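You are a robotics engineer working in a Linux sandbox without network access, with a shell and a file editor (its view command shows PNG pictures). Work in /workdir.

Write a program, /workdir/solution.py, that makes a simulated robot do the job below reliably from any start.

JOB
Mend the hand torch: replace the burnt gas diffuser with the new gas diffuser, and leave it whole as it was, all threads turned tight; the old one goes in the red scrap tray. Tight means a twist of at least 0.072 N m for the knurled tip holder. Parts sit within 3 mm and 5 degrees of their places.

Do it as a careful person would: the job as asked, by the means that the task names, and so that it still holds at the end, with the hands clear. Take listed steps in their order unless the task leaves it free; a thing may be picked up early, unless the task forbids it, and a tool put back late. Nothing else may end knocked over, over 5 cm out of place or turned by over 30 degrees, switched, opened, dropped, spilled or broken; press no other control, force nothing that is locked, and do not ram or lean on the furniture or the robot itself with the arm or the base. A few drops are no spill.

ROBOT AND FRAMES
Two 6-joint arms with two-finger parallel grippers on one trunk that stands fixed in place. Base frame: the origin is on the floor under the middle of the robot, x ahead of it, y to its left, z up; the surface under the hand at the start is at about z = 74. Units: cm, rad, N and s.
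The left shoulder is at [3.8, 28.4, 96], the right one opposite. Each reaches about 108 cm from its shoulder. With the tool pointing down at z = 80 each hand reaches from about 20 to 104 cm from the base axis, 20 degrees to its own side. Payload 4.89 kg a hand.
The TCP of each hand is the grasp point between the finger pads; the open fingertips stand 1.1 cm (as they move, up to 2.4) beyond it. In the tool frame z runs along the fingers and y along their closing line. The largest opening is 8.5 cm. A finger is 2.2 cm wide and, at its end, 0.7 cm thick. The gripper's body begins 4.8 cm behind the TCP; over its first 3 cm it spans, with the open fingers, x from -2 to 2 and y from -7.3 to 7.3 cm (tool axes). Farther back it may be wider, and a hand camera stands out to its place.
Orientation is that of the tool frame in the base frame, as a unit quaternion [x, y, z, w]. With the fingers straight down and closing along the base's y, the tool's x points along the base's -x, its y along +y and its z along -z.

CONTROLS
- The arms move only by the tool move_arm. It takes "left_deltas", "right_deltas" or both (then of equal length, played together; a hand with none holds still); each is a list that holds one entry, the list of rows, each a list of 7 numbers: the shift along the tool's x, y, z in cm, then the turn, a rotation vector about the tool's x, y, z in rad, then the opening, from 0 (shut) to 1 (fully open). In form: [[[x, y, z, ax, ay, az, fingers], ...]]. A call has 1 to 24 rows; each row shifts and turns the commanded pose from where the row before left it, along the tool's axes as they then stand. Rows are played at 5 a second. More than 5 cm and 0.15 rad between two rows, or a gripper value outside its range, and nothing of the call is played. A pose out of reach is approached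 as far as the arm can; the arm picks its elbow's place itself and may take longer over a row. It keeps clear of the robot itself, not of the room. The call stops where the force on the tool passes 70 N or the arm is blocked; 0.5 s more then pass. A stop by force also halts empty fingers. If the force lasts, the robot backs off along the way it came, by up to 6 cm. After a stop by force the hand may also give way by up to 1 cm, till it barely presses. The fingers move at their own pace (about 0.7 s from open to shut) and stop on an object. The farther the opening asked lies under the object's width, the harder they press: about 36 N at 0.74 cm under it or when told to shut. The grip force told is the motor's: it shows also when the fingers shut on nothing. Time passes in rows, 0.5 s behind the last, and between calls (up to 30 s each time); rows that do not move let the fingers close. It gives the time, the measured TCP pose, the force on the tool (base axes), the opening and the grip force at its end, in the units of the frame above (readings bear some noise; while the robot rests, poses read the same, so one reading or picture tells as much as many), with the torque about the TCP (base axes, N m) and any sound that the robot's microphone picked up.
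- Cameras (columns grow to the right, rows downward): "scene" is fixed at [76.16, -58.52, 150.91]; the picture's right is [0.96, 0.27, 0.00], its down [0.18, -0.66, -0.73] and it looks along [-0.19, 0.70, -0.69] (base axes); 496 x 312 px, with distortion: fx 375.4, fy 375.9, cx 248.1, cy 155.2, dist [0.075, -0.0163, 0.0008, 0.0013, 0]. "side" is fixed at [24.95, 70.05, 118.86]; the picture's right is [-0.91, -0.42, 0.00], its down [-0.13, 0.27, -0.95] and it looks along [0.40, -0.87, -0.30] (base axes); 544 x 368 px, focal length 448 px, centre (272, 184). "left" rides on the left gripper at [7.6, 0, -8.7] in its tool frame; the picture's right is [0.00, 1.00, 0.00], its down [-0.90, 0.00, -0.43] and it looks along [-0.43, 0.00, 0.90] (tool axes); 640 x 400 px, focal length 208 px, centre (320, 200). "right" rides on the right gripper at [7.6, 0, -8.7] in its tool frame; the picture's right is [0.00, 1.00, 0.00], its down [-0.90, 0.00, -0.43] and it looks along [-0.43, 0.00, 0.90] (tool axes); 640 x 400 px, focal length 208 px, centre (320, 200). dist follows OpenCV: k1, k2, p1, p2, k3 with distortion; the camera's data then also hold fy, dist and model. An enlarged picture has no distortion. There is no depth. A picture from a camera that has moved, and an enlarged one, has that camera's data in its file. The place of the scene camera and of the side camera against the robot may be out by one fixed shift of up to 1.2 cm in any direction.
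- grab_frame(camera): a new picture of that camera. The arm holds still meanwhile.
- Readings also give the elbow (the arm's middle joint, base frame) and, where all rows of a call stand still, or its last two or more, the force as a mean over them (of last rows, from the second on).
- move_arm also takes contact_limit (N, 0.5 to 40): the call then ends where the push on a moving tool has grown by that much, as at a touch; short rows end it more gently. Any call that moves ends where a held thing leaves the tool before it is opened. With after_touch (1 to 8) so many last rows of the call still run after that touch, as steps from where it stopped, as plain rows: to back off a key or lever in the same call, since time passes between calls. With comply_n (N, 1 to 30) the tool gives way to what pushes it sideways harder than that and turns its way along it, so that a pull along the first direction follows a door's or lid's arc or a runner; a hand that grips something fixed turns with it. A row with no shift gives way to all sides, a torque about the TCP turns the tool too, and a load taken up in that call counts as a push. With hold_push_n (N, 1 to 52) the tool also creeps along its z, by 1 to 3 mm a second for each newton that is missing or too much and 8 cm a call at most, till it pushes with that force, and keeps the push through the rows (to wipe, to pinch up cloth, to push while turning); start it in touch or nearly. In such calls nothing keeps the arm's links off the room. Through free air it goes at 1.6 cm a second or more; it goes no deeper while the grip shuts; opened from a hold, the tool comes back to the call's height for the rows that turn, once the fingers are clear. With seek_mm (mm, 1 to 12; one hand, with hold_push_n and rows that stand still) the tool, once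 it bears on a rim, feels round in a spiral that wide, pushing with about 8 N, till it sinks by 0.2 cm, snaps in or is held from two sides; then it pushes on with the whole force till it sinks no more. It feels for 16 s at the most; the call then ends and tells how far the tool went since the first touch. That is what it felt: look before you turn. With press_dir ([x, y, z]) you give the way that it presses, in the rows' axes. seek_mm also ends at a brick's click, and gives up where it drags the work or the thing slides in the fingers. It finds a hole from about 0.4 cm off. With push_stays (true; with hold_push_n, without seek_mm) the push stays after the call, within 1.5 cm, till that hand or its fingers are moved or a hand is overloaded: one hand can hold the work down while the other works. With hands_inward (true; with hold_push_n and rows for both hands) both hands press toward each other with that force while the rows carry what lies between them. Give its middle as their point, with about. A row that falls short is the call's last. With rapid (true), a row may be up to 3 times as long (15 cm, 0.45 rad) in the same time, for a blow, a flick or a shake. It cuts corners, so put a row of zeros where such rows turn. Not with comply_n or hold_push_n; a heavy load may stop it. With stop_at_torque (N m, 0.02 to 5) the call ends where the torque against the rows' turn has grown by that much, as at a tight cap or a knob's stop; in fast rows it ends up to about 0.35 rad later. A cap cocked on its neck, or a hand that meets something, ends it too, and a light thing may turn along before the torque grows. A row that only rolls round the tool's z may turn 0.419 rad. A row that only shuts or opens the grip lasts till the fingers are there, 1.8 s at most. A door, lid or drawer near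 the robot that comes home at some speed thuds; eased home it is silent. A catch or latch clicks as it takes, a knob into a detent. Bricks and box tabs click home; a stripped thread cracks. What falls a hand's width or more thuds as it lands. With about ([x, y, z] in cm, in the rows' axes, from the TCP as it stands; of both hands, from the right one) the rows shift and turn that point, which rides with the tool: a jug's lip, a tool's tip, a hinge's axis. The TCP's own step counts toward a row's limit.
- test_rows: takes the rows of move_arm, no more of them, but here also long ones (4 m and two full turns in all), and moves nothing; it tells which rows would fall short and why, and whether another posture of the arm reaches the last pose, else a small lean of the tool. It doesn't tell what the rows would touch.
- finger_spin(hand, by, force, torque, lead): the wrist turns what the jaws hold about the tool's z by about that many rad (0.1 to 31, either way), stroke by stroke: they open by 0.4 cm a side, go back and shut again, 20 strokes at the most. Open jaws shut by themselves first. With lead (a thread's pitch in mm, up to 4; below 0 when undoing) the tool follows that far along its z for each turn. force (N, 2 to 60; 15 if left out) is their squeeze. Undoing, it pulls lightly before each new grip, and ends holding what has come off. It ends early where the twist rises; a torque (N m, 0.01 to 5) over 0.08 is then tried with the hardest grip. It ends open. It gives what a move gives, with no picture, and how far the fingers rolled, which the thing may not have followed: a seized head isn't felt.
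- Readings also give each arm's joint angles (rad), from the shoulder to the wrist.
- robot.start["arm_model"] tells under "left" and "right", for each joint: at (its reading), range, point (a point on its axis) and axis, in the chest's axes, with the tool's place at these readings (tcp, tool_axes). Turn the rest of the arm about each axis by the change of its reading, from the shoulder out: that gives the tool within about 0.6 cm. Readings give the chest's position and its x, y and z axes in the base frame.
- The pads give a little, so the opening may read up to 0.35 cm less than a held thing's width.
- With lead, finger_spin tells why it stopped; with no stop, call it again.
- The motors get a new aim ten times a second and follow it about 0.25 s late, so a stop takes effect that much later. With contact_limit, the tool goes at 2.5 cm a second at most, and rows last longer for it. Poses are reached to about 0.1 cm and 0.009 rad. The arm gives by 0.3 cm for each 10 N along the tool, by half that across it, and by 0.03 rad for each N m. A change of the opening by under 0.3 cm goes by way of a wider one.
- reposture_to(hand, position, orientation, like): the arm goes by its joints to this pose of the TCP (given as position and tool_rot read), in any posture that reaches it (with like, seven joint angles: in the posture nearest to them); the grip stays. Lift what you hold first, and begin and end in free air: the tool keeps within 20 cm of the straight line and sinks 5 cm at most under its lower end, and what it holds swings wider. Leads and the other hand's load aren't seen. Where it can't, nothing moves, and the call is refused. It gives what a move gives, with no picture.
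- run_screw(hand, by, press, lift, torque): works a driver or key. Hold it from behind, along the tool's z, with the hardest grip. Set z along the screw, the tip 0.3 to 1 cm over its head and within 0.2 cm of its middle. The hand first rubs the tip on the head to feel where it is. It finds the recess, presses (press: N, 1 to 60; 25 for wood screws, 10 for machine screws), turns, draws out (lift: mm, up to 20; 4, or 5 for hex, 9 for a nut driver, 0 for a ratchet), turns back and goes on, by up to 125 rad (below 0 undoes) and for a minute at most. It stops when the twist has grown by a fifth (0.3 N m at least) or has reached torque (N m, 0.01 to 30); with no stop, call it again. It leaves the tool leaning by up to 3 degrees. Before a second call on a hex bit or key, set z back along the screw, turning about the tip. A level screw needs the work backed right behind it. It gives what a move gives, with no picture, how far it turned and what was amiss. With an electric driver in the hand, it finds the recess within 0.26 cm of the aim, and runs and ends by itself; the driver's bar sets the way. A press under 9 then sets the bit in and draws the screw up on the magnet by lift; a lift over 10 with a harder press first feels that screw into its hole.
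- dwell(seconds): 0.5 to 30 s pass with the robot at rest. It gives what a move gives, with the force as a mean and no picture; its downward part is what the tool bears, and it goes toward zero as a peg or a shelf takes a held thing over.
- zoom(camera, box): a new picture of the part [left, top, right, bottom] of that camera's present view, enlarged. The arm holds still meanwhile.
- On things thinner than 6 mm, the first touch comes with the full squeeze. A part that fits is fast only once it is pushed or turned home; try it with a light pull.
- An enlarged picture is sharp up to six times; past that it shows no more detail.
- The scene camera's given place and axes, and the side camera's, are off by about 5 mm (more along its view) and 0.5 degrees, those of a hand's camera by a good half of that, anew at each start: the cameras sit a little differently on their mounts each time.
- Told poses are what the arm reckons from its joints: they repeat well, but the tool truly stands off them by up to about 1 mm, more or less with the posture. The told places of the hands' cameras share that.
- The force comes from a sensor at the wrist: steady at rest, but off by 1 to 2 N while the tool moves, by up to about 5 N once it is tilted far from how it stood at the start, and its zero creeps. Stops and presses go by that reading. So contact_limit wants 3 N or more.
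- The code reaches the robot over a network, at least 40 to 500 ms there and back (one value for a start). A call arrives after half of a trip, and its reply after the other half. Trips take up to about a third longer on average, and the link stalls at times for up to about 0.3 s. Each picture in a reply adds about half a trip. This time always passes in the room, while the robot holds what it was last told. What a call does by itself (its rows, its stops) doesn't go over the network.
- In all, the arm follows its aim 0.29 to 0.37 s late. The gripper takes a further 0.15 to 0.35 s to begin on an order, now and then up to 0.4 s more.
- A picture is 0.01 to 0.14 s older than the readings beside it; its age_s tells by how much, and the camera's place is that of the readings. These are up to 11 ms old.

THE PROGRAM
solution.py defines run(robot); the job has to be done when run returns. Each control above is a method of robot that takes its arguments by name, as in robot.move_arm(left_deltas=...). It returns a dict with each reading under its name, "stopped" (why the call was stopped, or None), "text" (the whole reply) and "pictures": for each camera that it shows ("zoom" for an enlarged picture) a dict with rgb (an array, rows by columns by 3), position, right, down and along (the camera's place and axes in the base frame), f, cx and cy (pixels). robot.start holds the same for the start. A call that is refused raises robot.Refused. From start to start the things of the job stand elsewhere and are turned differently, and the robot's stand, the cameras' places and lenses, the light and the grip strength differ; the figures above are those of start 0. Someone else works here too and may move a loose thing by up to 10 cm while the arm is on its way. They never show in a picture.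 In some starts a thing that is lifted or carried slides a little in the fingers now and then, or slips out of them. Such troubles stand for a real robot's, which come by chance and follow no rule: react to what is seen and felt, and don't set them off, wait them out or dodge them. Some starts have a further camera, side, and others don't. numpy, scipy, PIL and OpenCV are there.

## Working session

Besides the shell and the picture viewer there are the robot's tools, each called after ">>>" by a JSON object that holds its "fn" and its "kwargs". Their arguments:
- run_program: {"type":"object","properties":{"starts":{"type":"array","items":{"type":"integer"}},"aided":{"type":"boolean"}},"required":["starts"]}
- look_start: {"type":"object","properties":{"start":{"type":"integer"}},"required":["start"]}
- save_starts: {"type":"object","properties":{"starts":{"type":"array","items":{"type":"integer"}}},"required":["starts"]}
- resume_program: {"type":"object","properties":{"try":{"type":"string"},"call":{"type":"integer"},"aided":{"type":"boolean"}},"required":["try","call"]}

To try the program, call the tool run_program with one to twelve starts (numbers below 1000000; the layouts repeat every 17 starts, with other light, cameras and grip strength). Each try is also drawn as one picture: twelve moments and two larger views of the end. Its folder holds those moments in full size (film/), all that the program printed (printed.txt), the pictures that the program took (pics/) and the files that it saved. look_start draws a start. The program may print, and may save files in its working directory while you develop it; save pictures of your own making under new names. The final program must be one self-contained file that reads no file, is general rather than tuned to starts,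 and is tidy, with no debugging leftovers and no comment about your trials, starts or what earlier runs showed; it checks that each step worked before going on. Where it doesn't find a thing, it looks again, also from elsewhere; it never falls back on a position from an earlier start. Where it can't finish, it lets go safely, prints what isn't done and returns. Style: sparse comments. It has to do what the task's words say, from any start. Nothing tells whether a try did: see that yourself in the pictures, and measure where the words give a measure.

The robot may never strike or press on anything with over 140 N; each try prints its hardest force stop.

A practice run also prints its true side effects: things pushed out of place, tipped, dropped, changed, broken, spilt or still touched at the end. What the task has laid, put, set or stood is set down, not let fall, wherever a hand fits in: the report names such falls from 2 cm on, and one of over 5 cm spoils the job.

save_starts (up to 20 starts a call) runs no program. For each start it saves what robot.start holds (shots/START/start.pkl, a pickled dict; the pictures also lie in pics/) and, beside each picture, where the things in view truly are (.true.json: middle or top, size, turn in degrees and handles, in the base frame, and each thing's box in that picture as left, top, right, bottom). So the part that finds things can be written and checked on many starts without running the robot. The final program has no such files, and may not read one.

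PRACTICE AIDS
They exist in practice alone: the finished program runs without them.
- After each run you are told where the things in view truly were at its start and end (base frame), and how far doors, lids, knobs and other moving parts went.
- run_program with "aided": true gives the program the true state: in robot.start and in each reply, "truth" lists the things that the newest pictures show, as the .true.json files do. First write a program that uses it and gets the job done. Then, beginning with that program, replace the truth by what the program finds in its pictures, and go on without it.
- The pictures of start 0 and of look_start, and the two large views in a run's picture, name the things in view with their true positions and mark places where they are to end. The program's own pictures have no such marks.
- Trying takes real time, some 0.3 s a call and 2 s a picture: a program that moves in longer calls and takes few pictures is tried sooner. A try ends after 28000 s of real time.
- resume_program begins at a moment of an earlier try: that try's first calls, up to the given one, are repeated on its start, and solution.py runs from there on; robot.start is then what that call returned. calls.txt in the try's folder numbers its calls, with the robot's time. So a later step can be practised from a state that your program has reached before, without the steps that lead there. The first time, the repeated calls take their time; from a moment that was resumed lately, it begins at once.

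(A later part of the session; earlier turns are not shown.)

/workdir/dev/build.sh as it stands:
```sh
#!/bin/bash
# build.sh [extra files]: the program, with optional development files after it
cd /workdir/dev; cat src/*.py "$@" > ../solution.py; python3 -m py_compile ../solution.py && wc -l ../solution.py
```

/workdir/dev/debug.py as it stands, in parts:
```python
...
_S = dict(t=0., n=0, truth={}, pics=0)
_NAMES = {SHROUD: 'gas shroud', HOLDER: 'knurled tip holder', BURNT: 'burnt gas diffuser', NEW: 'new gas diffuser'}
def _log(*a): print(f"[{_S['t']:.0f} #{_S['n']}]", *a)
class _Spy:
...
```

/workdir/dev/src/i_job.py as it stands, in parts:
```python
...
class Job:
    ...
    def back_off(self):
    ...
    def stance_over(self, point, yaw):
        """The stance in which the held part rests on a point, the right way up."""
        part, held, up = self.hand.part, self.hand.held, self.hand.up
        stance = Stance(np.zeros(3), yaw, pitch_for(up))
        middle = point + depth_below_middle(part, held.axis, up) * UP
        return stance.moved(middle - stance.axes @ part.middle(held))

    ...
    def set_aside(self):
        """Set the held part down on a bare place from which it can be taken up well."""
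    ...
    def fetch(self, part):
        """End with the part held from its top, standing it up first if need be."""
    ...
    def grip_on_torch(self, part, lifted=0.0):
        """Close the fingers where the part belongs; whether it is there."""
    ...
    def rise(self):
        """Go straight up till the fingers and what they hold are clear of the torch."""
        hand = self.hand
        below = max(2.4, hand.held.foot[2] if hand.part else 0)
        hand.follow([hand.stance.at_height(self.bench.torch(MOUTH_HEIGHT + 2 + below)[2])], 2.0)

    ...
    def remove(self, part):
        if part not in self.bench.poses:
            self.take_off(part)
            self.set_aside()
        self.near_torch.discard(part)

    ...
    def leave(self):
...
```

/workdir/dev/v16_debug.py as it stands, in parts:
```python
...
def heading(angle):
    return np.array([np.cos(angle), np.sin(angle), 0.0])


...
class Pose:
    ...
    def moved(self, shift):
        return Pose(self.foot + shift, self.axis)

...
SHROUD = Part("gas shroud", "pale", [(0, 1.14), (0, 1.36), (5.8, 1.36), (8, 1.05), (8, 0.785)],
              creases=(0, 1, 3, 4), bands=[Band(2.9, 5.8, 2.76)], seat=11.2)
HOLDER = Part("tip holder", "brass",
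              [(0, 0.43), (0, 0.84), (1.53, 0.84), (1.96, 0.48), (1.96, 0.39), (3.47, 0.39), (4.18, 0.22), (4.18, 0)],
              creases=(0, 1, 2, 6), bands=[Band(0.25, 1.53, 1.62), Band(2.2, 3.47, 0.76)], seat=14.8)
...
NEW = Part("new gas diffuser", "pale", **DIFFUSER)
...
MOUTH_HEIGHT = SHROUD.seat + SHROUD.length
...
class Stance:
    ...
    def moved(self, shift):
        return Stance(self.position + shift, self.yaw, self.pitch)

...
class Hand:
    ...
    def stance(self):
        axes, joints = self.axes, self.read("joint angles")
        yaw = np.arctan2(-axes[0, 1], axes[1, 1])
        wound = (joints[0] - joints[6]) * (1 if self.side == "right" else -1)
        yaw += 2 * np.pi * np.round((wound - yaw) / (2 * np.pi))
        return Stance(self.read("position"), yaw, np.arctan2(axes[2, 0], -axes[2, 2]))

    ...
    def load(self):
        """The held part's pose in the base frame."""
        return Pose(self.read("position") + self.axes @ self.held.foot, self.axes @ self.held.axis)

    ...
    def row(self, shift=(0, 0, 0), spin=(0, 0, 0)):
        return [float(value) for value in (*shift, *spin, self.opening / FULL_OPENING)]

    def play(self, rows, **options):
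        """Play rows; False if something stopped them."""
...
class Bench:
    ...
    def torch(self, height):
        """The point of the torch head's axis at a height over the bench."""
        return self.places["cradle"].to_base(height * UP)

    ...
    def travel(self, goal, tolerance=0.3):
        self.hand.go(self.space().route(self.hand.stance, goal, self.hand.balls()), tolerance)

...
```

```bash
cd /workdir; grep -v "look\|place\|confirm" runs/016_start26/printed.txt | cut -c1-230 | sed -n 1,90p
```

```text
[0 #0] STEP prepare
[44 #24] mount 8 [60.48  0.   93.27] [-0.31  0.05  0.63] [-0.9   1.36 -0.79] 0.008
[44 #24] STEP <lambda>
[53 #27]   identify new gas diffuser [ 48.   -23.    74.07] 0.88 [ 48.13 -22.96  75.05] [-0. -0.  1.]
[58 #29]   identify new gas diffuser [ 48.13 -22.96  74.07] 0.94 [ 48.07 -23.05  75.04] [-0. -0.  1.]
[62 #31]  triangulate new gas diffuser 0.87 [ 48.1  -23.06  75.01] [-0.01  0.    1.  ] truth (array([ 48.1, -23.1,  75. ]), 0)
[62 #31] located new gas diffuser [ 48.1  -23.06  75.01] [0. 0. 1.]
[62 #31] STEP <lambda>
[85 #43]  grip gas shroud True 2.77 29.8 at [60.47 -0.05 90.51] -0.0 0.0 held [-0.02  0.02  5.24]
[87 #44]      move_arm {'contact_limit': 30} p [60.47 -0.06 91.69] F [ 0.9  0.1 -1.1] M [ 0.    0.14 -0.02] o 2.77  ['heard: pop'] {}
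[89 #46]  lower at [ 62.   -12.    74.07] 0.0
[96 #48]  held gas shroud 0.72 prior 0.71 truth (array([ 62. , -12. ,  82.8]), 0) seen [ 62.01 -12.02  82.83] shift [-0. -0. -0.] axis [ 0. -0. -1.] was [ 0. -0. -1.]
[102 #50]      move_arm {'contact_limit': 5.0} p [ 61.94 -12.    79.29] F [ 0.  -0.6  0.9] M [ 0.1  -0.01 -0.01] o 2.77 stopped in row 7 (right hand): touch [] {}
[102 #50]  release ('gas shroud', array([ 61.95, -11.98,  74.05]), array([-0., -0.,  1.])) F [ 0.  -0.6  0.9]
[105 #52] STEP <lambda>
[126 #64]  grip tip holder True 1.63 23.3 at [60.52 -0.05 91.57] 0.0 -0.0 held [ 0.04 -0.01  2.7 ]
[192 #65]      finger_spin {'hand': 'right', 'force': 20, 'by': -31, 'lead': -1.25} p [60.51 -0.03 91.83] F [0.9 0.3 0.5] M [-0.02  0.15  0.  ] o 2.59  [] {'fingers rolled': -15.708, 'strokes': 6}
[250 #66]      finger_spin {'hand': 'right', 'force': 20, 'by': -31, 'lead': -1.25} p [60.59 -0.08 92.59] F [ 0.8 -0.7  0.3] M [ 0.12  0.12 -0.02] o 1.55 it has come off its thread and is still held [] {'fingers rolled': -12.566, 
[251 #67]  grip tip holder True 1.55 31.2 at [60.59 -0.08 92.59] 3.13 -0.01 held [ 0.04 -0.02  2.7 ]
[256 #70]  lower at [72.   14.   74.07] -0.8
[268 #73]  held tip holder 0.75 prior 0.71 truth (array([71.9, 14.1, 79.6]), 1) seen [71.85 14.09 79.65] shift [ 0.03 -0.01 -0.  ] axis [-0.    0.01 -1.  ] was [-0.    0.01 -1.  ]
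[274 #75]      move_arm {'contact_limit': 5.0} p [72.11 13.97 76.79] F [0.6 0.3 1.2] M [-0.01  0.1   0.  ] o 1.55 stopped in row 7 (right hand): touch [] {}
[274 #75]  release ('tip holder', array([72.04, 14.02, 74.09]), array([0.01, 0.  , 1.  ])) F [0.6 0.3 1.2]
[277 #77] STEP scrap
[299 #89]  grip burnt gas diffuser True 1.96 23.9 at [60.46  0.01 89.65] 0.0 -0.0 held [-0.01 -0.    2.78]
[307 #93]  lower at [48.6  12.   74.47] 0.0
[310 #95]  held burnt gas diffuser 0.74 prior 0.64 truth (array([48.7, 12.1, 78.1]), 0) seen [48.69 12.09 78.17] shift [-0.    0.03  0.  ] axis [-0.  0. -1.] was [-0.  0. -1.]
[316 #98]      move_arm {'contact_limit': 5.0} p [48.61 12.05 77.27] F [0.5 0.  1.5] M [ 0.03  0.06 -0.01] o 1.96 stopped in row 2 (right hand): touch [] {}
[316 #98]  release ('burnt gas diffuser', array([48.63, 12.03, 74.49]), array([0.  , 0.01, 1.  ])) F [0.5 0.  1.5]
[324 #104]   identify burnt gas diffuser [48.63 12.04 74.47] 0.88 [48.63 12.09 75.44] [-0.01 -0.    1.  ]
[328 #106]  triangulate burnt gas diffuser 0.87 [48.62 12.09 75.46] [-0.   -0.01  1.  ] truth (array([48.6, 12. , 75.4]), 0)
[328 #106] located burnt gas diffuser [48.62 12.09 75.46] [0. 0. 1.]
[328 #106] STEP fit_diffuser
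[332 #108]   identify new gas diffuser [ 48.1  -23.06  74.07] 0.91 [ 48.03 -23.04  75.06] [-0. -0.  1.]
[335 #110]  triangulate new gas diffuser 0.85 [ 48.07 -23.03  74.99] [ 0.   -0.01  1.  ] truth (array([ 48.1, -23.1,  75. ]), 0)
[335 #110] located new gas diffuser [ 48.07 -23.03  74.99] [0. 0. 1.]
[349 #118]  grip new gas diffuser True 1.96 24.4 at [ 48.09 -23.03  76.72] 0.79 0.0 held [ 0.01 -0.    2.73]
[358 #122]  held new gas diffuser 0.75 prior 0.6 truth (array([60.4,  0. , 92.6]), 1) seen [60.44 -0.02 92.56] shift [0.06 0.05 0.  ] axis [ 0.  0. -1.] was [ 0.  0. -1.]
[369 #127]      move_arm {'contact_limit': 5.0} p [60.55 -0.   89.53] F [ 0.5 -0.2  1.7] M [ 0.06  0.06 -0.02] o 1.96 stopped in row 16 (right hand): touch [] {}
[369 #127]  release ('new gas diffuser', array([60.48,  0.  , 86.8 ]), array([ 0., -0.,  1.])) F [ 0.5 -0.2  1.7]
[378 #134] STEP fit_holder
[383 #136]   identify tip holder [72.06 14.03 74.07] 0.73 [72.09 14.02 76.18] [-0.   -0.01  1.  ]
[386 #138]  triangulate tip holder 0.68 [72.08 14.   76.25] [-0. -0.  1.] truth (array([72.1, 14. , 76.1]), 0)
[386 #138] located tip holder [72.08 14.   76.25] [0. 0. 1.]
[399 #145]  grip tip holder True 1.55 25.1 at [72.02 13.93 76.8 ] -0.78 -0.01 held [0.02 0.   2.64]
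[407 #149]  held tip holder 0.8 prior 0.52 truth (array([60.5,  0. , 94.3]), 0) seen [60.53  0.02 94.33] shift [-0.09  0.02  0.23] axis [-0.  0. -1.] was [-0.01 -0.   -1.  ]
[414 #152]      move_arm {'contact_limit': 5.0} p [60.46 -0.06 92.2 ] F [1.1 0.  1.3] M [0.   0.12 0.  ] o 1.55 stopped in row 5 (right hand): touch [] {}
[414 #152]  release ('tip holder', array([60.54, -0.06, 89.32]), array([0., 0., 1.])) F [1.1 0.  1.3]
[426 #160]  grip tip holder True 1.55 21.6 at [60.5  -0.05 92.09] -0.01 0.01 held [0.   0.   2.72]
[490 #161]      finger_spin {'hand': 'right', 'force': 20, 'by': 31, 'lead': 1.25, 'torque': 0.11} p [60.55 -0.03 91.78] F [ 0.7 -0.1  0.9] M [0.05 0.13 0.  ] o 2.48  [] {'fingers rolled': 17.802, 'strokes': 7}
[535 #162]      finger_spin {'hand': 'right', 'force': 20, 'by': 31, 'lead': 1.25, 'torque': 0.11} p [60.52 -0.06 91.62] F [ 0.1 -0.1  0.9] M [0.04 0.05 0.  ] o 2.44 the twist at the wrist rose to the torque asked for [] {'fingers
[535 #162]  release None F [ 0.1 -0.1  0.9]
[545 #169] STEP fit_shroud
[550 #171]   identify gas shroud [ 61.95 -12.    74.07] 0.87 [ 61.98 -11.89  78.07] [-0. -0.  1.]
[553 #173]  triangulate gas shroud 0.85 [ 61.99 -11.89  78.03] [-0.   -0.01  1.  ] truth (array([ 62., -12.,  78.]), 0)
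[553 #173] located gas shroud [ 61.99 -11.89  78.03] [0. 0. 1.]
[568 #181]  grip gas shroud True 2.74 30.0 at [ 61.92 -11.91  79.05] 0.79 -0.0 held [-0.04  0.02  5.02]
[573 #183]      move_arm {} p [ 61.82 -10.35 103.5 ] F [0.4 1.5 1.3] M [-0.18  0.08 -0.01] o 2.26 stopped in row 10 (right hand): the held thing left the tool ['heard: thud'] {}
Trouble: the gas shroud slipped out of the fingers.
[595 #196]  grip gas shroud False 1.96 0.7 at [60.51  0.01 90.47] -0.0 -0.0 held 
[600 #201]   identify gas shroud [ 63.   -10.5   74.07] 0.77 [65.1  -9.95 75.46] [0.98 0.2  0.01]
[605 #203]   identify gas shroud [65.1  -9.95 74.07] 0.89 [ 65.08 -10.03  75.4 ] [0.98 0.2  0.02]
[608 #205]  triangulate gas shroud 0.76 [ 65.08 -10.03  75.41] [0.98 0.2  0.01] truth (array([ 65.1, -10.1,  75.4]), 90)
[608 #205] located gas shroud [ 65.08 -10.03  75.41] [0.98 0.2  0.01]
[622 #212]  grip gas shroud True 2.74 30.2 at [65.4  -9.95 76.71] 0.21 -0.0 held [4.33 0.02 1.34]
[624 #214]  lower at [ 62.   -18.    74.07] -1.6
[631 #216]  held gas shroud 0.61 prior 0.31 truth (array([ 62. , -17.9,  80.3]), 90) seen [ 61.96 -17.86  80.35] shift [ 0.09 -0.07  0.  ] axis [-1.   -0.01 -0.01] was [-1.   -0.01 -0.01]
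[639 #218]      move_arm {'contact_limit': 5.0} p [ 61.97 -18.44  76.71] F [-0.2 -0.5  2. ] M [ 0.11  0.01 -0.01] o 2.74 stopped in row 7 (right hand): touch [] {}
[639 #218]  release ('gas shroud', array([ 62.11, -14.  ,  75.44]), array([-0.03, -1.  , -0.01])) F [-0.2 -0.5  2. ]
[644 #222]   identify gas shroud [ 61.99 -18.    74.07] 0.39 [ 62.04 -18.02  75.42] [-0.08 -1.    0.02]
[647 #224]  triangulate gas shroud 0.69 [ 61.93 -18.02  75.48] [-0.03 -1.    0.01] truth (array([ 61.9, -18. ,  75.4]), 90)
[647 #224] located gas shroud [ 61.93 -18.02  75.48] [-0.03 -1.    0.01]
[668 #233]  grip gas shroud True 2.74 30.4 at [ 61.85 -19.41  76.74] 1.54 -0.62 held [-3.66 -0.    4.16]
[670 #235]  lower at [ 62.   -20.    74.07] 2.4
Trouble: the gas shroud slipped out of the fingers.
[706 #250]  grip gas shroud False 1.96 2.0 at [60.47  0.01 90.55] 0.0 -0.01 held 
[711 #255]   identify gas shroud [ 60.75 -20.    74.07] 0.87 [ 60.91 -20.07  77.98] [-0. -0.  1.]
[717 #257]   identify gas shroud [ 60.91 -20.07  74.07] 0.85 [ 60.88 -20.16  78.01] [-0.   -0.01  1.  ]
[720 #259]  triangulate gas shroud 0.84 [ 60.89 -20.16  78.05] [-0. -0.  1.] truth (array([ 60.9, -20.2,  78. ]), 0)
[720 #259] located gas shroud [ 60.89 -20.16  78.05] [0. 0. 1.]
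[734 #266]  grip gas shroud True 2.77 30.1 at [ 60.99 -20.15  79.06] -0.01 0.0 held [ 0.08 -0.01  5.01]
[741 #270]  held gas shroud 0.66 prior 0.56 truth (array([ 60.5,   0.1, 101.2]), 0) seen [ 60.5    0.04 101.2 ] shift [0.03 0.02 0.  ] axis [ 0.  0. -1.] was [ 0.  0. -1.]
[760 #277]      move_arm {'hold_push_n': 20} p [60.61 -0.04 90.28] F [-1.5 -3.5 19.7] M [-0.06  0.05 -0.02] o 2.77  ['heard: snap'] {}
[760 #277]  release ('gas shroud', array([60.46, -0.05, 85.27]), array([0., 0., 1.])) F [-1.5 -3.5 19.7]
[770 #284] STEP scrap
[776 #288]   identify burnt gas diffuser [48.62 12.09 74.47] 0.88 [48.64 12.11 75.45] [-0.01 -0.    1.  ]
[779 #290]  triangulate burnt gas diffuser 0.79 [48.66 12.1  75.45] [-0.01 -0.    1.  ] truth (array([48.6, 12. , 75.4]), 0)
[779 #290] located burnt gas diffuser [48.66 12.1  75.45] [0. 0. 1.]
The torch is mended.
[779 #290] STEP <lambda>
```

```bash
cd /workdir/dev; cat > stress.py <<'EOF'

# ======== development: drop parts on purpose and recover them ========
def run(robot):
    robot = _Spy(robot)
    for t in robot.start.get('truth', []) or []: _S['truth'][t['name']] = t
    rng = np.random.default_rng(int(abs(robot.start['right_position'][0] * 1000 + robot.start['left_position'][1] * 77)) + SEED)
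    job = Job(robot); hand, bench = job.hand, job.bench
    steps = job.steps()
    for _, step in steps[:4 + int(rng.integers(2))]: job.attempt(step)
    def attempt(step, n=4):
        for _ in range(n):
            try: step(); return True
            except (Mishap, robot.Refused) as trouble:
                print(f"Trouble: {trouble}."); job.back_off()
        return False
    def recover(part):
        if not hand.part and part in job.near_torch and job.grip_on_torch(part, 0.4 * (part is HOLDER)):
            _log('ON TORCH'); job.rise()
        job.fetch(part)
    parts = [HOLDER, NEW, SHROUD]
    for k in range(DROPS):
        if not parts: break
        part = parts[k % len(parts)]
        if not attempt(lambda: job.fetch(part)):
            print('RESULT fetch failed', part.name); parts.remove(part); continue
        try:
            hand.up = hand.held.axis
            goal = job.stance_over(bench.torch(MOUTH_HEIGHT + 2 + 0.4 * part.length), 0)
            start = goal.moved(14 * heading(rng.uniform(-2.6, -0.8)))
            end = goal.moved(rng.choice([0.5, 0.75, 0.9, 1.0], p=[.2, .3, .3, .2]) * (goal.position - start.position) - (goal.position - start.position))
            bench.travel(start)
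        except Mishap as trouble:
            print('RESULT real slip', trouble)
        else:
            rows = [hand.row((end.position - start.position) @ hand.axes / 4)] * 4
            hand.part = None; hand.opening += 2.5
            rows += [hand.row()] * 3
            if rng.random() < .6: rows[3] = rows[3][:6] + rows[4][6:]; rows[2] = rows[2][:6] + rows[4][6:]
            hand.play(rows)
        job.near_torch.add(part)
        t0 = _S['t']; _S['truth'].pop(_NAMES[part], None)
        _log('DROP', k, part.name, 'from', hand.stance.position - bench.torch(0))
        ok = attempt(lambda: recover(part))
        job.near_torch.discard(part)
        print('RESULT', k, part.name, 'ok' if ok else 'LOST', round(_S['t'] - t0), 's')
        if not ok:
            t = _S['truth'].get(_NAMES[part]); print('RESULT   lies at', t and (np.array(t['centre']) - bench.torch(0), t['tilt'], t.get('turn')))
            parts.remove(part)
        if hand.part and not attempt(lambda: hand.part and job.set_aside()): break
    job.leave()
SEED, DROPS = 0, 9
EOF
./build.sh debug.py stress.py; python3 - <<'EOF'
import pickle
s=pickle.load(open('/workdir/shots/0/start.pkl','rb')); print(s['arm_model']['right']['range'])
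EOF
```

```text
1651 ../solution.py
[[-2.96706, 2.96706], [-1.65806, 1.95477], [0.0, 0.0], [0.03491, 2.86234], [-1.15192, 4.76475], [-2.96706, 2.96706], [-3.05433, 3.05433]]
```

>>> {"fn": "run_program", "kwargs": {"starts": [0,7,4,10,12,1], "aided": true}}

```text
start 0: the program ran to its end; ended at 1644 s after 844 calls; force stops 0; side effects: none; picture: runs/017_start0/film.png
truly, at the start (base frame, cm): new gas diffuser middle [63.3, -9.5, 75.0], turned -172.0 degrees; gas shroud middle [65.5, 0.0, 89.2], turned -90.0 degrees; red scrap tray top [53.7, 12.0, 74.4], turned -90.0 degrees; scrap tray middle [53.7, 12.0, 75.2], turned -90.0 degrees
truly, at the end (base frame, cm): new gas diffuser middle [74.8, -33.5, 74.9], turned 89.0 degrees; knurled tip holder middle [66.0, -24.0, 76.1], turned 137.0 degrees; gas shroud middle [64.3, -2.5, 76.1], turned 1.0 degrees; burnt gas diffuser middle [53.7, 12.0, 75.3], turned -180.0 degrees; red scrap tray top [53.7, 12.0, 74.4], turned -90.0 degrees
 70.   -19.93  78.37] shift [ 0.03  0.04 -0.  ] axis [ 0.98 -0.    0.18] was [ 0.98 -0.    0.18]
[1572 #800]      move_arm {'contact_limit': 5.0} p [ 71.18 -19.5   76.66] F [-0.2 -0.2  1.2] M [ 0.03 -0.03  0.04] o 1.64 stopped in row 7 (right hand): touch [] {}
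[1572 #800]  release ('tip holder', array([ 71.88, -19.19,  74.93]), array([-0.92, -0.39,  0.01])) F [-0.2 -0.2  1.2]
[1576 #804]   identify tip holder [ 69.96 -20.    74.06] 0.74 [ 69.99 -20.1   74.91] [-0.92 -0.38  0.06]
[1579 #806]  triangulate tip holder 0.71 [ 70.01 -20.1   74.84] [-0.92 -0.38  0.06] truth (array([ 70.1, -20. ,  74.8]), 89)
[1579 #806] located tip holder [ 70.01 -20.1   74.84] [-0.92 -0.38  0.06]
[1593 #814]  grip tip holder True 0.8 35.9 at [ 68.19 -20.74  76.6 ] 0.39 -0.79 held [-1.47 -0.    4.18]
[1595 #816]   look {'cradle': (65.4, -0.1, 90), 'tray': (53.6, 11.9, 90), 'peg plate': (54.8, -9.2, 89), 'leaflet': (82.2, -1.6, -4)}
[1595 #816]  lower at [ 68.   -20.    74.06] 0.8
[1601 #818]  held tip holder 0.55 prior 0.43 truth (array([ 67.9, -20.1,  79.5]), 1) seen [ 67.84 -20.12  79.73] shift [0.1  0.02 0.  ] axis [ 0.65  0.   -0.76] was [ 0.65  0.   -0.76]
[1606 #821]      move_arm {'contact_limit': 5.0} p [ 69.19 -18.71  78.32] F [0.7 0.5 1.1] M [ 0.    0.06 -0.01] o 0.8 stopped in row 7 (right hand): touch [] {}
[1606 #821]  release ('tip holder', array([ 68.  , -19.94,  74.26]), array([-0.,  0.,  1.])) F [0.7 0.5 1.1]
[1612 #825]   identify tip holder [ 68.   -19.94  74.06] 0.82 [ 67.98 -19.9   76.18] [-0.  0.  1.]
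[1614 #827]  triangulate tip holder 0.81 [ 67.99 -19.89  76.14] [-0.  0.  1.] truth (array([ 68.1, -19.8,  76.1]), 0)
[1614 #827] located tip holder [ 67.99 -19.89  76.14] [0. 0. 1.]
[1627 #835]  grip tip holder True 1.59 28.9 at [ 67.96 -19.87  76.71] 0.0 0.0 held [-0.04 -0.    2.66]
RESULT 8 tip holder ok 106 s
[1629 #837]   look {'cradle': (65.4, -0.1, 90), 'tray': (53.6, 11.9, 90), 'peg plate': (54.8, -9.2, 89), 'leaflet': (82.2, -1.6, -4)}
[1629 #837]  lower at [ 66.   -24.    74.06] 0.0
[1633 #839]  held tip holder 0.79 prior 0.79 truth (array([ 66.1, -23.9,  79.6]), 0) seen [ 66.01 -23.94  79.58] shift [0.01 0.01 0.  ] axis [ 0.  0. -1.] was [ 0.  0. -1.]
[1638 #841]      move_arm {'contact_limit': 5.0} p [ 65.93 -24.04  76.69] F [-0.1 -0.4  0.9] M [ 0.06 -0.05  0.02] o 1.59 stopped in row 7 (right hand): touch [] {}
[1638 #841]  release ('tip holder', array([ 65.96, -24.04,  74.03]), array([-0., -0.,  1.])) F [-0.1 -0.4  0.9]
[1641 #843] STEP <lambda>

start 7: the program ran to its end; ended at 1623 s after 863 calls; force stops 0; side effects: wt shroud was dropped, not set down; picture: runs/017_start7/film.png
truly, at the start (base frame, cm): new gas diffuser middle [63.9, -13.6, 75.8], turned 28.0 degrees; gas shroud middle [75.5, 0.0, 89.2], turned -90.0 degrees; red scrap tray top [63.7, 12.0, 74.4], turned -90.0 degrees; scrap tray middle [63.7, 12.0, 75.2], turned -90.0 degrees
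truly, at the end (base frame, cm): new gas diffuser middle [81.7, 11.5, 75.0], turned 106.0 degrees; knurled tip holder middle [74.1, -20.0, 74.8], turned -83.0 degrees; gas shroud middle [75.4, 0.2, 76.1], turned -78.0 degrees; burnt gas diffuser middle [63.6, 11.9, 75.4], turned -89.0 degrees; red scrap tray top [63.7, 12.0, 74.4], turned -90.0 degrees
.03] [-0.  0.  1.]
[1530 #813]   look {'cradle': (75.4, -0.1, 90), 'tray': (63.6, 12.0, 90), 'peg plate': (64.8, -9.2, 90), 'leaflet': (82.6, -1.7, -1)}
[1533 #815]   look {'cradle': (75.4, -0.1, 90), 'tray': (63.6, 12.0, 90), 'peg plate': (64.8, -9.2, 90), 'leaflet': (82.6, -1.7, -1)}
[1533 #816]   identify gas shroud [ 75.75 -20.    74.03] 0.0 [ 75.75 -19.11  75.4 ] [-0.99 -0.13 -0.04]
[1533 #817]   identify gas shroud [66.75 11.   74.43] 0.0 [65.92 13.13 75.79] [-0.01  1.    0.04]
[1533 #818]   identify gas shroud [ 72.25 -13.75  74.03] 0.0 [ 75.61 -18.69  75.39] [-0.97 -0.24 -0.01]
[1539 #820]   look {'cradle': (75.4, -0.1, 90), 'tray': (63.6, 12.0, 90), 'peg plate': (64.8, -9.2, 90), 'leaflet': (82.6, -1.7, -1)}
[1539 #821]   identify gas shroud [ 75.25 -19.75  74.03] 0.0 [ 79.47 -15.29  75.41] [ 0.   -1.   -0.03]
[1544 #823]   look {'cradle': (75.4, -0.1, 90), 'tray': (63.6, 12.0, 90), 'peg plate': (64.8, -9.2, 90), 'leaflet': (82.6, -1.7, -1)}
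[1544 #824]   identify gas shroud [ 75.75 -19.75  74.03] 0.0 [ 75.75 -19.17  75.38] [-0.99 -0.15 -0.08]
[1551 #826]   identify gas shroud [77.4  -2.07 74.63] 0.36 [75.26 -2.94 75.93] [-1.    0.   -0.02]
[1555 #828]  triangulate gas shroud 0.4 [75.37 -2.75 75.09] [-1.   -0.01  0.06] truth (array([75.4,  0.2, 76.1]), 90)
[1558 #830]   identify gas shroud [73.4  -2.05 74.63] 0.68 [75.32  0.12 76.05] [0.98 0.21 0.02]
[1562 #832]  triangulate gas shroud 0.58 [75.29  0.09 76.14] [ 0.98  0.22 -0.  ] truth (array([75.4,  0.2, 76.1]), 90)
[1562 #832] located gas shroud [75.29  0.09 76.14] [ 0.98  0.22 -0.  ]
[1572 #837]      move_arm {'contact_limit': 5.0} p [75.27  0.3  78.38] F [-1.2 -1.5  1.7] M [ 0.17 -0.17 -0.15] o 8.52 stopped in row 11 (right hand): touch [] {}
Trouble: the fingers touched something by the gas shroud.
[1592 #847]  grip gas shroud False 1.89 0.0 at [75.39 -0.06 90.39] -0.0 0.0 held 
[1598 #851]   identify gas shroud [75.29  0.09 74.63] 0.59 [75.23  0.1  76.05] [-0.97 -0.22  0.04]
[1602 #853]  triangulate gas shroud 0.67 [75.3   0.09 76.12] [ 0.98  0.21 -0.01] truth (array([75.4,  0.2, 76.1]), 90)
[1602 #853] located gas shroud [75.3   0.09 76.12] [ 0.98  0.21 -0.01]
[1614 #860]      move_arm {'contact_limit': 5.0} p [75.25  0.32 78.37] F [-2.1 -1.9  1.1] M [ 0.22 -0.27 -0.19] o 8.52 stopped in row 10 (right hand): touch [] {}
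Trouble: the fingers touched something by the gas shroud.
RESULT 7 gas shroud LOST 244 s
RESULT   lies at (array([-0.01,  0.26,  2.07]), 90, None)
[1617 #861] STEP <lambda>

start 4: the program ran to its end; ended at 1445 s after 743 calls; force stops 0; side effects: wt shroud was dropped, not set down; picture: runs/017_start4/film.png
truly, at the start (base frame, cm): new gas diffuser middle [57.5, -6.1, 75.0], turned -170.0 degrees; gas shroud middle [60.5, 0.0, 89.2], turned -90.0 degrees; red scrap tray top [41.5, -12.7, 74.4], turned 91.0 degrees
truly, at the end (base frame, cm): new gas diffuser middle [48.1, -29.9, 75.0], turned 54.0 degrees; knurled tip holder middle [64.0, -11.9, 76.1], turned 42.0 degrees; gas shroud middle [60.0, -30.0, 78.0], turned -52.0 degrees; burnt gas diffuser middle [74.0, 14.1, 75.0], turned -136.0 degrees; red scrap tray top [41.5, -12.7, 74.4], turned 91.0 degrees; scrap tray middle [41.5, -12.7, 75.2], turned 91.0 degrees
 seen [ 59.92 -29.72  80.2 ] shift [0.1  0.1  0.07] axis [0.81 0.01 0.58] was [ 0.81 -0.    0.58]
[1372 #700]      move_arm {'contact_limit': 5.0} p [ 60.36 -29.99  76.57] F [-1.6  0.9  0.2] M [-0.12 -0.17  0.04] o 2.76 stopped in row 7 (right hand): touch [] {}
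[1372 #700]  release ('gas shroud', array([ 63.99, -30.02,  75.28]), array([-1.  ,  0.01,  0.  ])) F [-1.6  0.9  0.2]
[1377 #704]   identify gas shroud [ 59.99 -30.    73.96] 0.53 [ 60.03 -29.88  75.49] [ 1.   -0.    0.04]
[1380 #706]  triangulate gas shroud 0.65 [ 60.04 -29.88  75.32] [-1.  0. -0.] truth (array([ 60.1, -29.9,  75.3]), 90)
[1380 #706] located gas shroud [ 60.04 -29.88  75.32] [-1.  0. -0.]
[1393 #714]  grip gas shroud True 2.76 30.9 at [ 59.23 -29.95  76.73] 0.01 -0.62 held [-3.09 -0.03  3.94]
[1395 #716]   look {'cradle': (60.5, -0.0, 90), 'tray': (41.6, -12.6, 93), 'peg plate': (50.0, -9.0, 90), 'leaflet': (73.0, -17.2, 15)}
[1395 #716]  lower at [ 60.   -30.    73.96] 1.2
[1401 #718]  held gas shroud 0.82 prior 0.58 truth (array([ 60.1, -29.9,  82.8]), 0) seen [ 60.03 -29.92  82.74] shift [-0.03  0.01  0.02] axis [ 0.81 -0.   -0.59] was [ 0.81  0.01 -0.58]
[1407 #720]      move_arm {'contact_limit': 5.0} p [ 60.49 -28.74  78.81] F [-0.4 -0.1  2.2] M [ 0.12 -0.05  0.05] o 2.76 stopped in row 7 (right hand): touch [] {}
[1407 #720]  release ('gas shroud', array([ 59.97, -30.1 ,  73.97]), array([0.  , 0.01, 1.  ])) F [-0.4 -0.1  2.2]
[1412 #724]   identify gas shroud [ 59.98 -30.06  73.96] 0.86 [ 59.97 -29.99  77.92] [-0. -0.  1.]
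[1415 #726]  triangulate gas shroud 0.87 [ 59.96 -30.    77.95] [ 0. -0.  1.] truth (array([ 60., -30.,  78.]), 0)
[1415 #726] located gas shroud [ 59.96 -30.    77.95] [0. 0. 1.]
[1427 #734]  grip gas shroud True 2.76 31.0 at [ 59.98 -29.98  79.05] -0.01 0.0 held [ 0.02 -0.01  5.1 ]
RESULT 8 gas shroud ok 125 s
[1429 #736]   look {'cradle': (60.5, -0.0, 90), 'tray': (41.6, -12.6, 93), 'peg plate': (50.0, -9.0, 90), 'leaflet': (73.0, -17.2, 15)}
[1429 #736]  lower at [ 60.   -30.    73.96] 0.0
[1432 #738]  held gas shroud 0.76 prior 0.31 truth (array([ 60.1, -29.9,  82.7]), 1) seen [ 60.   -29.89  82.69] shift [-0.   0.1  0. ] axis [ 0.  0. -1.] was [ 0.  0. -1.]
[1438 #740]      move_arm {'contact_limit': 5.0} p [ 60.   -30.11  79.05] F [0.1 0.4 1.1] M [-0.04  0.04 -0.02] o 2.76 stopped in row 7 (right hand): touch [] {}
[1438 #740]  release ('gas shroud', array([ 59.98, -30.1 ,  73.95]), array([-0., -0.,  1.])) F [0.1 0.4 1.1]
[1440 #742] STEP <lambda>

start 10: the program ran to its end; ended at 1693 s after 922 calls; force stops 0; side effects: none; picture: runs/017_start10/film.png
truly, at the start (base frame, cm): new gas diffuser middle [45.0, -0.8, 75.0], turned -167.0 degrees; gas shroud middle [65.5, -5.0, 89.2], turned -90.0 degrees; red scrap tray top [53.7, 7.0, 74.4], turned -90.0 degrees; leaflet middle [80.7, -13.9, 87.3], turned -91.0 degrees
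truly, at the end (base frame, cm): new gas diffuser middle [45.9, -32.0, 75.0], turned -148.0 degrees; knurled tip holder middle [57.9, -34.0, 76.1], turned -1.0 degrees; gas shroud middle [70.3, -10.9, 75.5], turned 1.0 degrees; burnt gas diffuser middle [53.4, 6.9, 75.4], turned -90.0 degrees; red scrap tray top [53.7, 7.0, 74.4], turned -90.0 degrees; leaflet middle [80.9, -13.9, 87.3], turned -91.0 degrees
OP 8 tip holder from [  0.71 -13.97  25.67]
[1619 #878]  grip tip holder False 0.81 0.1 at [65.58 -5.04 91.93] -0.0 0.0 held 
[1624 #882]   look {'cradle': (65.6, -5.0, 90), 'tray': (53.8, 7.0, 270), 'peg plate': (55.0, -14.0, 90), 'leaflet': (71.6, -13.4, -2)}
[1624 #883]   identify tip holder [ 56.25 -34.    74.12] 0.73 [ 56.75 -33.25  74.85] [0.52 0.85 0.  ]
[1628 #885]   identify tip holder [ 56.75 -33.25  74.12] 0.65 [ 56.69 -33.25  74.86] [ 0.54  0.84 -0.02]
[1631 #887]  triangulate tip holder 0.67 [ 56.69 -33.25  74.88] [ 0.53  0.85 -0.02] truth (array([ 56.6, -33.3,  74.8]), 90)
[1631 #887] located tip holder [ 56.69 -33.25  74.88] [ 0.53  0.85 -0.02]
[1642 #893]  grip tip holder True 0.81 33.0 at [ 57.8  -31.53  76.46] 1.0 0.95 held [ 1.14 -0.01  4.26]
[1644 #895]   look {'cradle': (65.6, -5.0, 90), 'tray': (53.8, 7.0, 270), 'peg plate': (55.0, -14.0, 90), 'leaflet': (71.6, -13.4, -2)}
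[1644 #895]  lower at [ 62.   -32.    74.12] -0.4
[1651 #897]  held tip holder 0.49 prior 0.44 truth (array([ 62. , -32. ,  79.5]), 1) seen [ 62.04 -31.98  79.68] shift [-0.03 -0.02  0.  ] axis [-0.6  0.  -0.8] was [-0.6  0.  -0.8]
[1656 #899]      move_arm {'contact_limit': 5.0} p [ 60.49 -31.41  78.23] F [ 0.5  0.8 -0.3] M [-0.13 -0.11 -0.08] o 0.81 stopped in row 7 (right hand): touch [] {}
[1656 #899]  release ('tip holder', array([ 62.  , -32.05,  74.13]), array([-0.,  0.,  1.])) F [ 0.5  0.8 -0.3]
[1661 #903]   identify tip holder [ 62.   -32.04  74.12] 0.71 [ 62.04 -32.09  76.24] [-0.  0.  1.]
[1664 #905]  triangulate tip holder 0.68 [ 62.07 -32.09  76.17] [0. 0. 1.] truth (array([ 62. , -32.1,  76.1]), 0)
[1664 #905] located tip holder [ 62.07 -32.09  76.17] [0. 0. 1.]
[1676 #913]  grip tip holder True 1.57 25.7 at [ 62.03 -32.09  76.72] -0.79 -0.0 held [-0.02  0.    2.64]
RESULT 8 tip holder ok 74 s
[1678 #915]   look {'cradle': (65.6, -5.0, 90), 'tray': (53.8, 7.0, 270), 'peg plate': (55.0, -14.0, 90), 'leaflet': (71.6, -13.4, -2)}
[1678 #915]  lower at [ 58.   -34.    74.12] 0.0
[1682 #917]  held tip holder 0.77 prior 0.72 truth (array([ 58. , -34. ,  79.6]), 0) seen [ 58.03 -34.05  79.67] shift [ 0.02 -0.01 -0.  ] axis [-0. -0. -1.] was [-0. -0. -1.]
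[1687 #919]      move_arm {'contact_limit': 5.0} p [ 57.99 -33.98  76.7 ] F [-0.1  1.   0.5] M [-0.11  0.    0.  ] o 1.57 stopped in row 7 (right hand): touch [] {}
[1687 #919]  release ('tip holder', array([ 58.  , -33.96,  74.06]), array([-0.  , -0.01,  1.  ])) F [-0.1  1.   0.5]
[1690 #921] STEP <lambda>

start 12: the program ran to its end; ended at 1988 s after 951 calls; force stops 0; side effects: wt shroud was dropped, not set down; picture: runs/017_start12/film.png
truly, at the start (base frame, cm): new gas diffuser middle [76.9, -7.2, 75.0], turned 116.0 degrees; gas shroud middle [75.5, 0.0, 89.2], turned -90.0 degrees; red scrap tray top [63.7, 12.0, 74.4], turned -90.0 degrees; scrap tray middle [63.7, 12.0, 75.2], turned -90.0 degrees
truly, at the end (base frame, cm): new gas diffuser middle [56.0, -26.1, 75.0], turned 22.0 degrees; knurled tip holder middle [91.8, 0.9, 74.8], turned -172.0 degrees; gas shroud middle [53.5, -0.2, 75.3], turned -91.0 degrees; burnt gas diffuser middle [63.5, 12.0, 75.4], turned -90.0 degrees; red scrap tray top [63.7, 12.0, 74.4], turned -90.0 degrees
 shift [ 0.06 -0.03  0.  ] axis [ 0.  0. -1.] was [ 0.  0. -1.]
Trouble: the gas shroud did not come to rest where it should.
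[1900 #912]   look {'cradle': (75.5, -0.0, 90), 'tray': (63.6, 12.0, 270), 'peg plate': (65.0, -9.0, 90), 'leaflet': (92.2, -9.4, -1)}
[1900 #912]  lower at [ 56.   -14.    74.01] 0.0
[1903 #914]  held gas shroud 0.38 prior 0.16 truth (array([ 53.7, -14. ,  84.4]), 44) seen [ 56.33 -13.87  84.42] shift [-0.36  0.15 -1.61] axis [ 0.41 -0.04 -0.91] was [ 0.  0. -1.]
Trouble: the gas shroud did not come to rest where it should.
[1915 #919]   look {'cradle': (75.5, -0.0, 90), 'tray': (63.6, 12.0, 270), 'peg plate': (65.0, -9.0, 90), 'leaflet': (92.2, -9.4, -1)}
[1915 #919]  lower at [56.   -6.   74.01] 0.0
[1918 #921]  held gas shroud 0.2 prior 0.15 truth (array([53.8, -6.1, 84.4]), 44) seen [55.91 -6.03 82.76] shift [ 0.09 -0.04  0.  ] axis [ 0.  0. -1.] was [ 0.  0. -1.]
Trouble: the gas shroud did not come to rest where it should.
[1930 #926]   look {'cradle': (75.5, -0.0, 90), 'tray': (63.6, 12.0, 270), 'peg plate': (65.0, -9.0, 90), 'leaflet': (92.2, -9.4, -1)}
[1930 #926]  lower at [ 56.   -16.    74.01] 0.0
[1933 #928]  held gas shroud 0.18 prior 0.15 truth (array([ 53.7, -16.1,  84.4]), 44) seen [ 55.85 -16.04  82.78] shift [ 0.13 -0.    0.  ] axis [ 0.  0. -1.] was [ 0.  0. -1.]
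Trouble: the gas shroud did not come to rest where it should.
[1945 #933]   look {'cradle': (75.5, -0.0, 90), 'tray': (63.6, 12.0, 270), 'peg plate': (65.0, -9.0, 90), 'leaflet': (92.2, -9.4, -1)}
[1945 #933]  lower at [56.   -8.   74.01] 0.0
[1948 #935]  held gas shroud 0.29 prior 0.13 truth (array([53.8, -8.1, 84.4]), 44) seen [56.11 -7.81 83.41] shift [-0.11  0.18 -0.61] axis [ 0.  0. -1.] was [ 0.  0. -1.]
Trouble: the gas shroud did not come to rest where it should.
[1961 #941]   look {'cradle': (75.5, -0.0, 90), 'tray': (63.6, 12.0, 270), 'peg plate': (65.0, -9.0, 90), 'leaflet': (92.2, -9.4, -1)}
[1961 #941]  lower at [56.    0.   74.01] 0.0
[1965 #943]  held gas shroud 0.33 prior 0.18 truth (array([53.8, -0.1, 84.3]), 44) seen [56.12  0.18 83.24] shift [-0.08  0.19 -0.5 ] axis [ 0.   -0.01 -1.  ] was [ 0.  0. -1.]
Trouble: the gas shroud did not come to rest where it should.
[1980 #948]      move_arm {'contact_limit': 5.0} p [56.06 -0.04 77.49] F [ 0.7 -0.5  1.7] M [0.05 0.16 0.  ] o 2.65 stopped in row 16 (right hand): touch [] {}
[1980 #948]  release ('gas shroud', array([56.09, -0.08, 72.26]), array([-0.01,  0.01,  1.  ])) F [ 0.7 -0.5  1.7]

start 1: the program ran to its end; ended at 2072 s after 947 calls; force stops 0; side effects: wt shroud is still touched; picture: runs/017_start1/film.png
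truly, at the start (base frame, cm): new gas diffuser middle [65.5, -1.0, 75.0], turned 8.0 degrees; gas shroud middle [60.5, -5.0, 89.2], turned -90.0 degrees; red scrap tray top [48.7, 7.0, 74.4], turned -90.0 degrees; leaflet middle [79.8, 0.4, 87.3], turned -92.0 degrees
truly, at the end (base frame, cm): new gas diffuser middle [26.3, -6.1, 74.9], turned 118.0 degrees; knurled tip holder middle [52.0, -34.0, 76.1], turned 168.0 degrees; gas shroud middle [17.3, -17.5, 75.1], turned 0.0 degrees; burnt gas diffuser middle [64.1, -30.0, 75.0], turned -90.0 degrees; red scrap tray top [48.7, 7.0, 74.4], turned -90.0 degrees
e': (60.5, -5.0, 90), 'tray': (48.8, 6.8, 90), 'peg plate': (50.0, -14.0, 90), 'leaflet': (70.6, 0.4, -1)}
[1978 #905]   identify tip holder [61.5  -8.   74.58] 0.63 [61.43 -8.11 76.71] [-0.  0.  1.]
[1978 #906]   identify tip holder [ 64.   -30.    73.98] 0.2 [ 64.46 -30.71  74.71] [ 0.34 -0.85 -0.4 ]
[1978 #907]   identify tip holder [94.5  45.5  73.98] 0.23 [94.37 45.67 74.81] [-0.4  -0.91  0.06]
[1986 #909]   identify tip holder [61.43 -8.11 74.58] 0.73 [61.43 -8.04 76.72] [-0.  0.  1.]
[1988 #911]  triangulate tip holder 0.82 [61.41 -8.08 76.84] [-0.  0.  1.] truth (array([61.4, -8.1, 76.9]), 0)
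[1988 #911] located tip holder [61.41 -8.08 76.84] [0. 0. 1.]
[2015 #919]  grip tip holder True 0.8 38.0 at [61.06 -8.58 79.46] 1.05 -0.63 held [ 2.27 -0.01  4.17]
[2017 #921]   look {'cradle': (60.5, -5.0, 90), 'tray': (48.8, 6.8, 90), 'peg plate': (50.0, -14.0, 90), 'leaflet': (70.6, 0.4, -1)}
[2017 #921]  lower at [ 60.   -14.    73.98] 0.0
[2023 #923]  held tip holder 0.77 prior 0.55 truth (array([ 60. , -14. ,  79.6]), 0) seen [ 60.08 -13.95  79.53] shift [-0.06  0.06 -0.  ] axis [-0.59  0.   -0.81] was [-0.59  0.   -0.81]
[2031 #926]      move_arm {'contact_limit': 5.0} p [ 59.37 -13.99  78.63] F [ 0.6 -1.1 -0.1] M [ 0.1  -0.01  0.07] o 0.8 stopped in row 3 (right hand): touch [] {}
[2031 #926]  release ('tip holder', array([ 60.01, -13.99,  73.96]), array([0., 0., 1.])) F [ 0.6 -1.1 -0.1]
[2037 #930]   identify tip holder [ 60.02 -13.99  73.98] 0.78 [ 59.92 -13.94  76.1 ] [-0.  0.  1.]
[2040 #932]  triangulate tip holder 0.73 [ 59.9  -13.94  76.1 ] [-0.  0.  1.] truth (array([ 59.9, -14. ,  76.1]), 0)
[2040 #932] located tip holder [ 59.9  -13.94  76.1 ] [0. 0. 1.]
[2052 #938]  grip tip holder True 1.64 31.2 at [ 59.91 -13.91  76.75] -0.78 0.0 held [-0.02 -0.01  2.74]
RESULT 8 tip holder ok 102 s
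[2054 #940]   look {'cradle': (60.5, -5.0, 90), 'tray': (48.8, 6.8, 90), 'peg plate': (50.0, -14.0, 90), 'leaflet': (70.6, 0.4, -1)}
[2054 #940]  lower at [ 52.   -34.    73.98] 0.0
[2060 #942]  held tip holder 0.75 prior 0.5 truth (array([ 52.1, -34. ,  79.6]), 0) seen [ 52.07 -33.92  79.62] shift [0.01 0.09 0.  ] axis [ 0.    0.01 -1.  ] was [ 0.    0.01 -1.  ]
[2066 #944]      move_arm {'contact_limit': 5.0} p [ 51.95 -34.03  76.76] F [1.2 0.1 0.8] M [-0.04  0.17 -0.01] o 1.64 stopped in row 7 (right hand): touch [] {}
[2066 #944]  release ('tip holder', array([ 51.98, -34.04,  74.02]), array([-0.01,  0.  ,  1.  ])) F [1.2 0.1 0.8]
[2069 #946] STEP <lambda>
```

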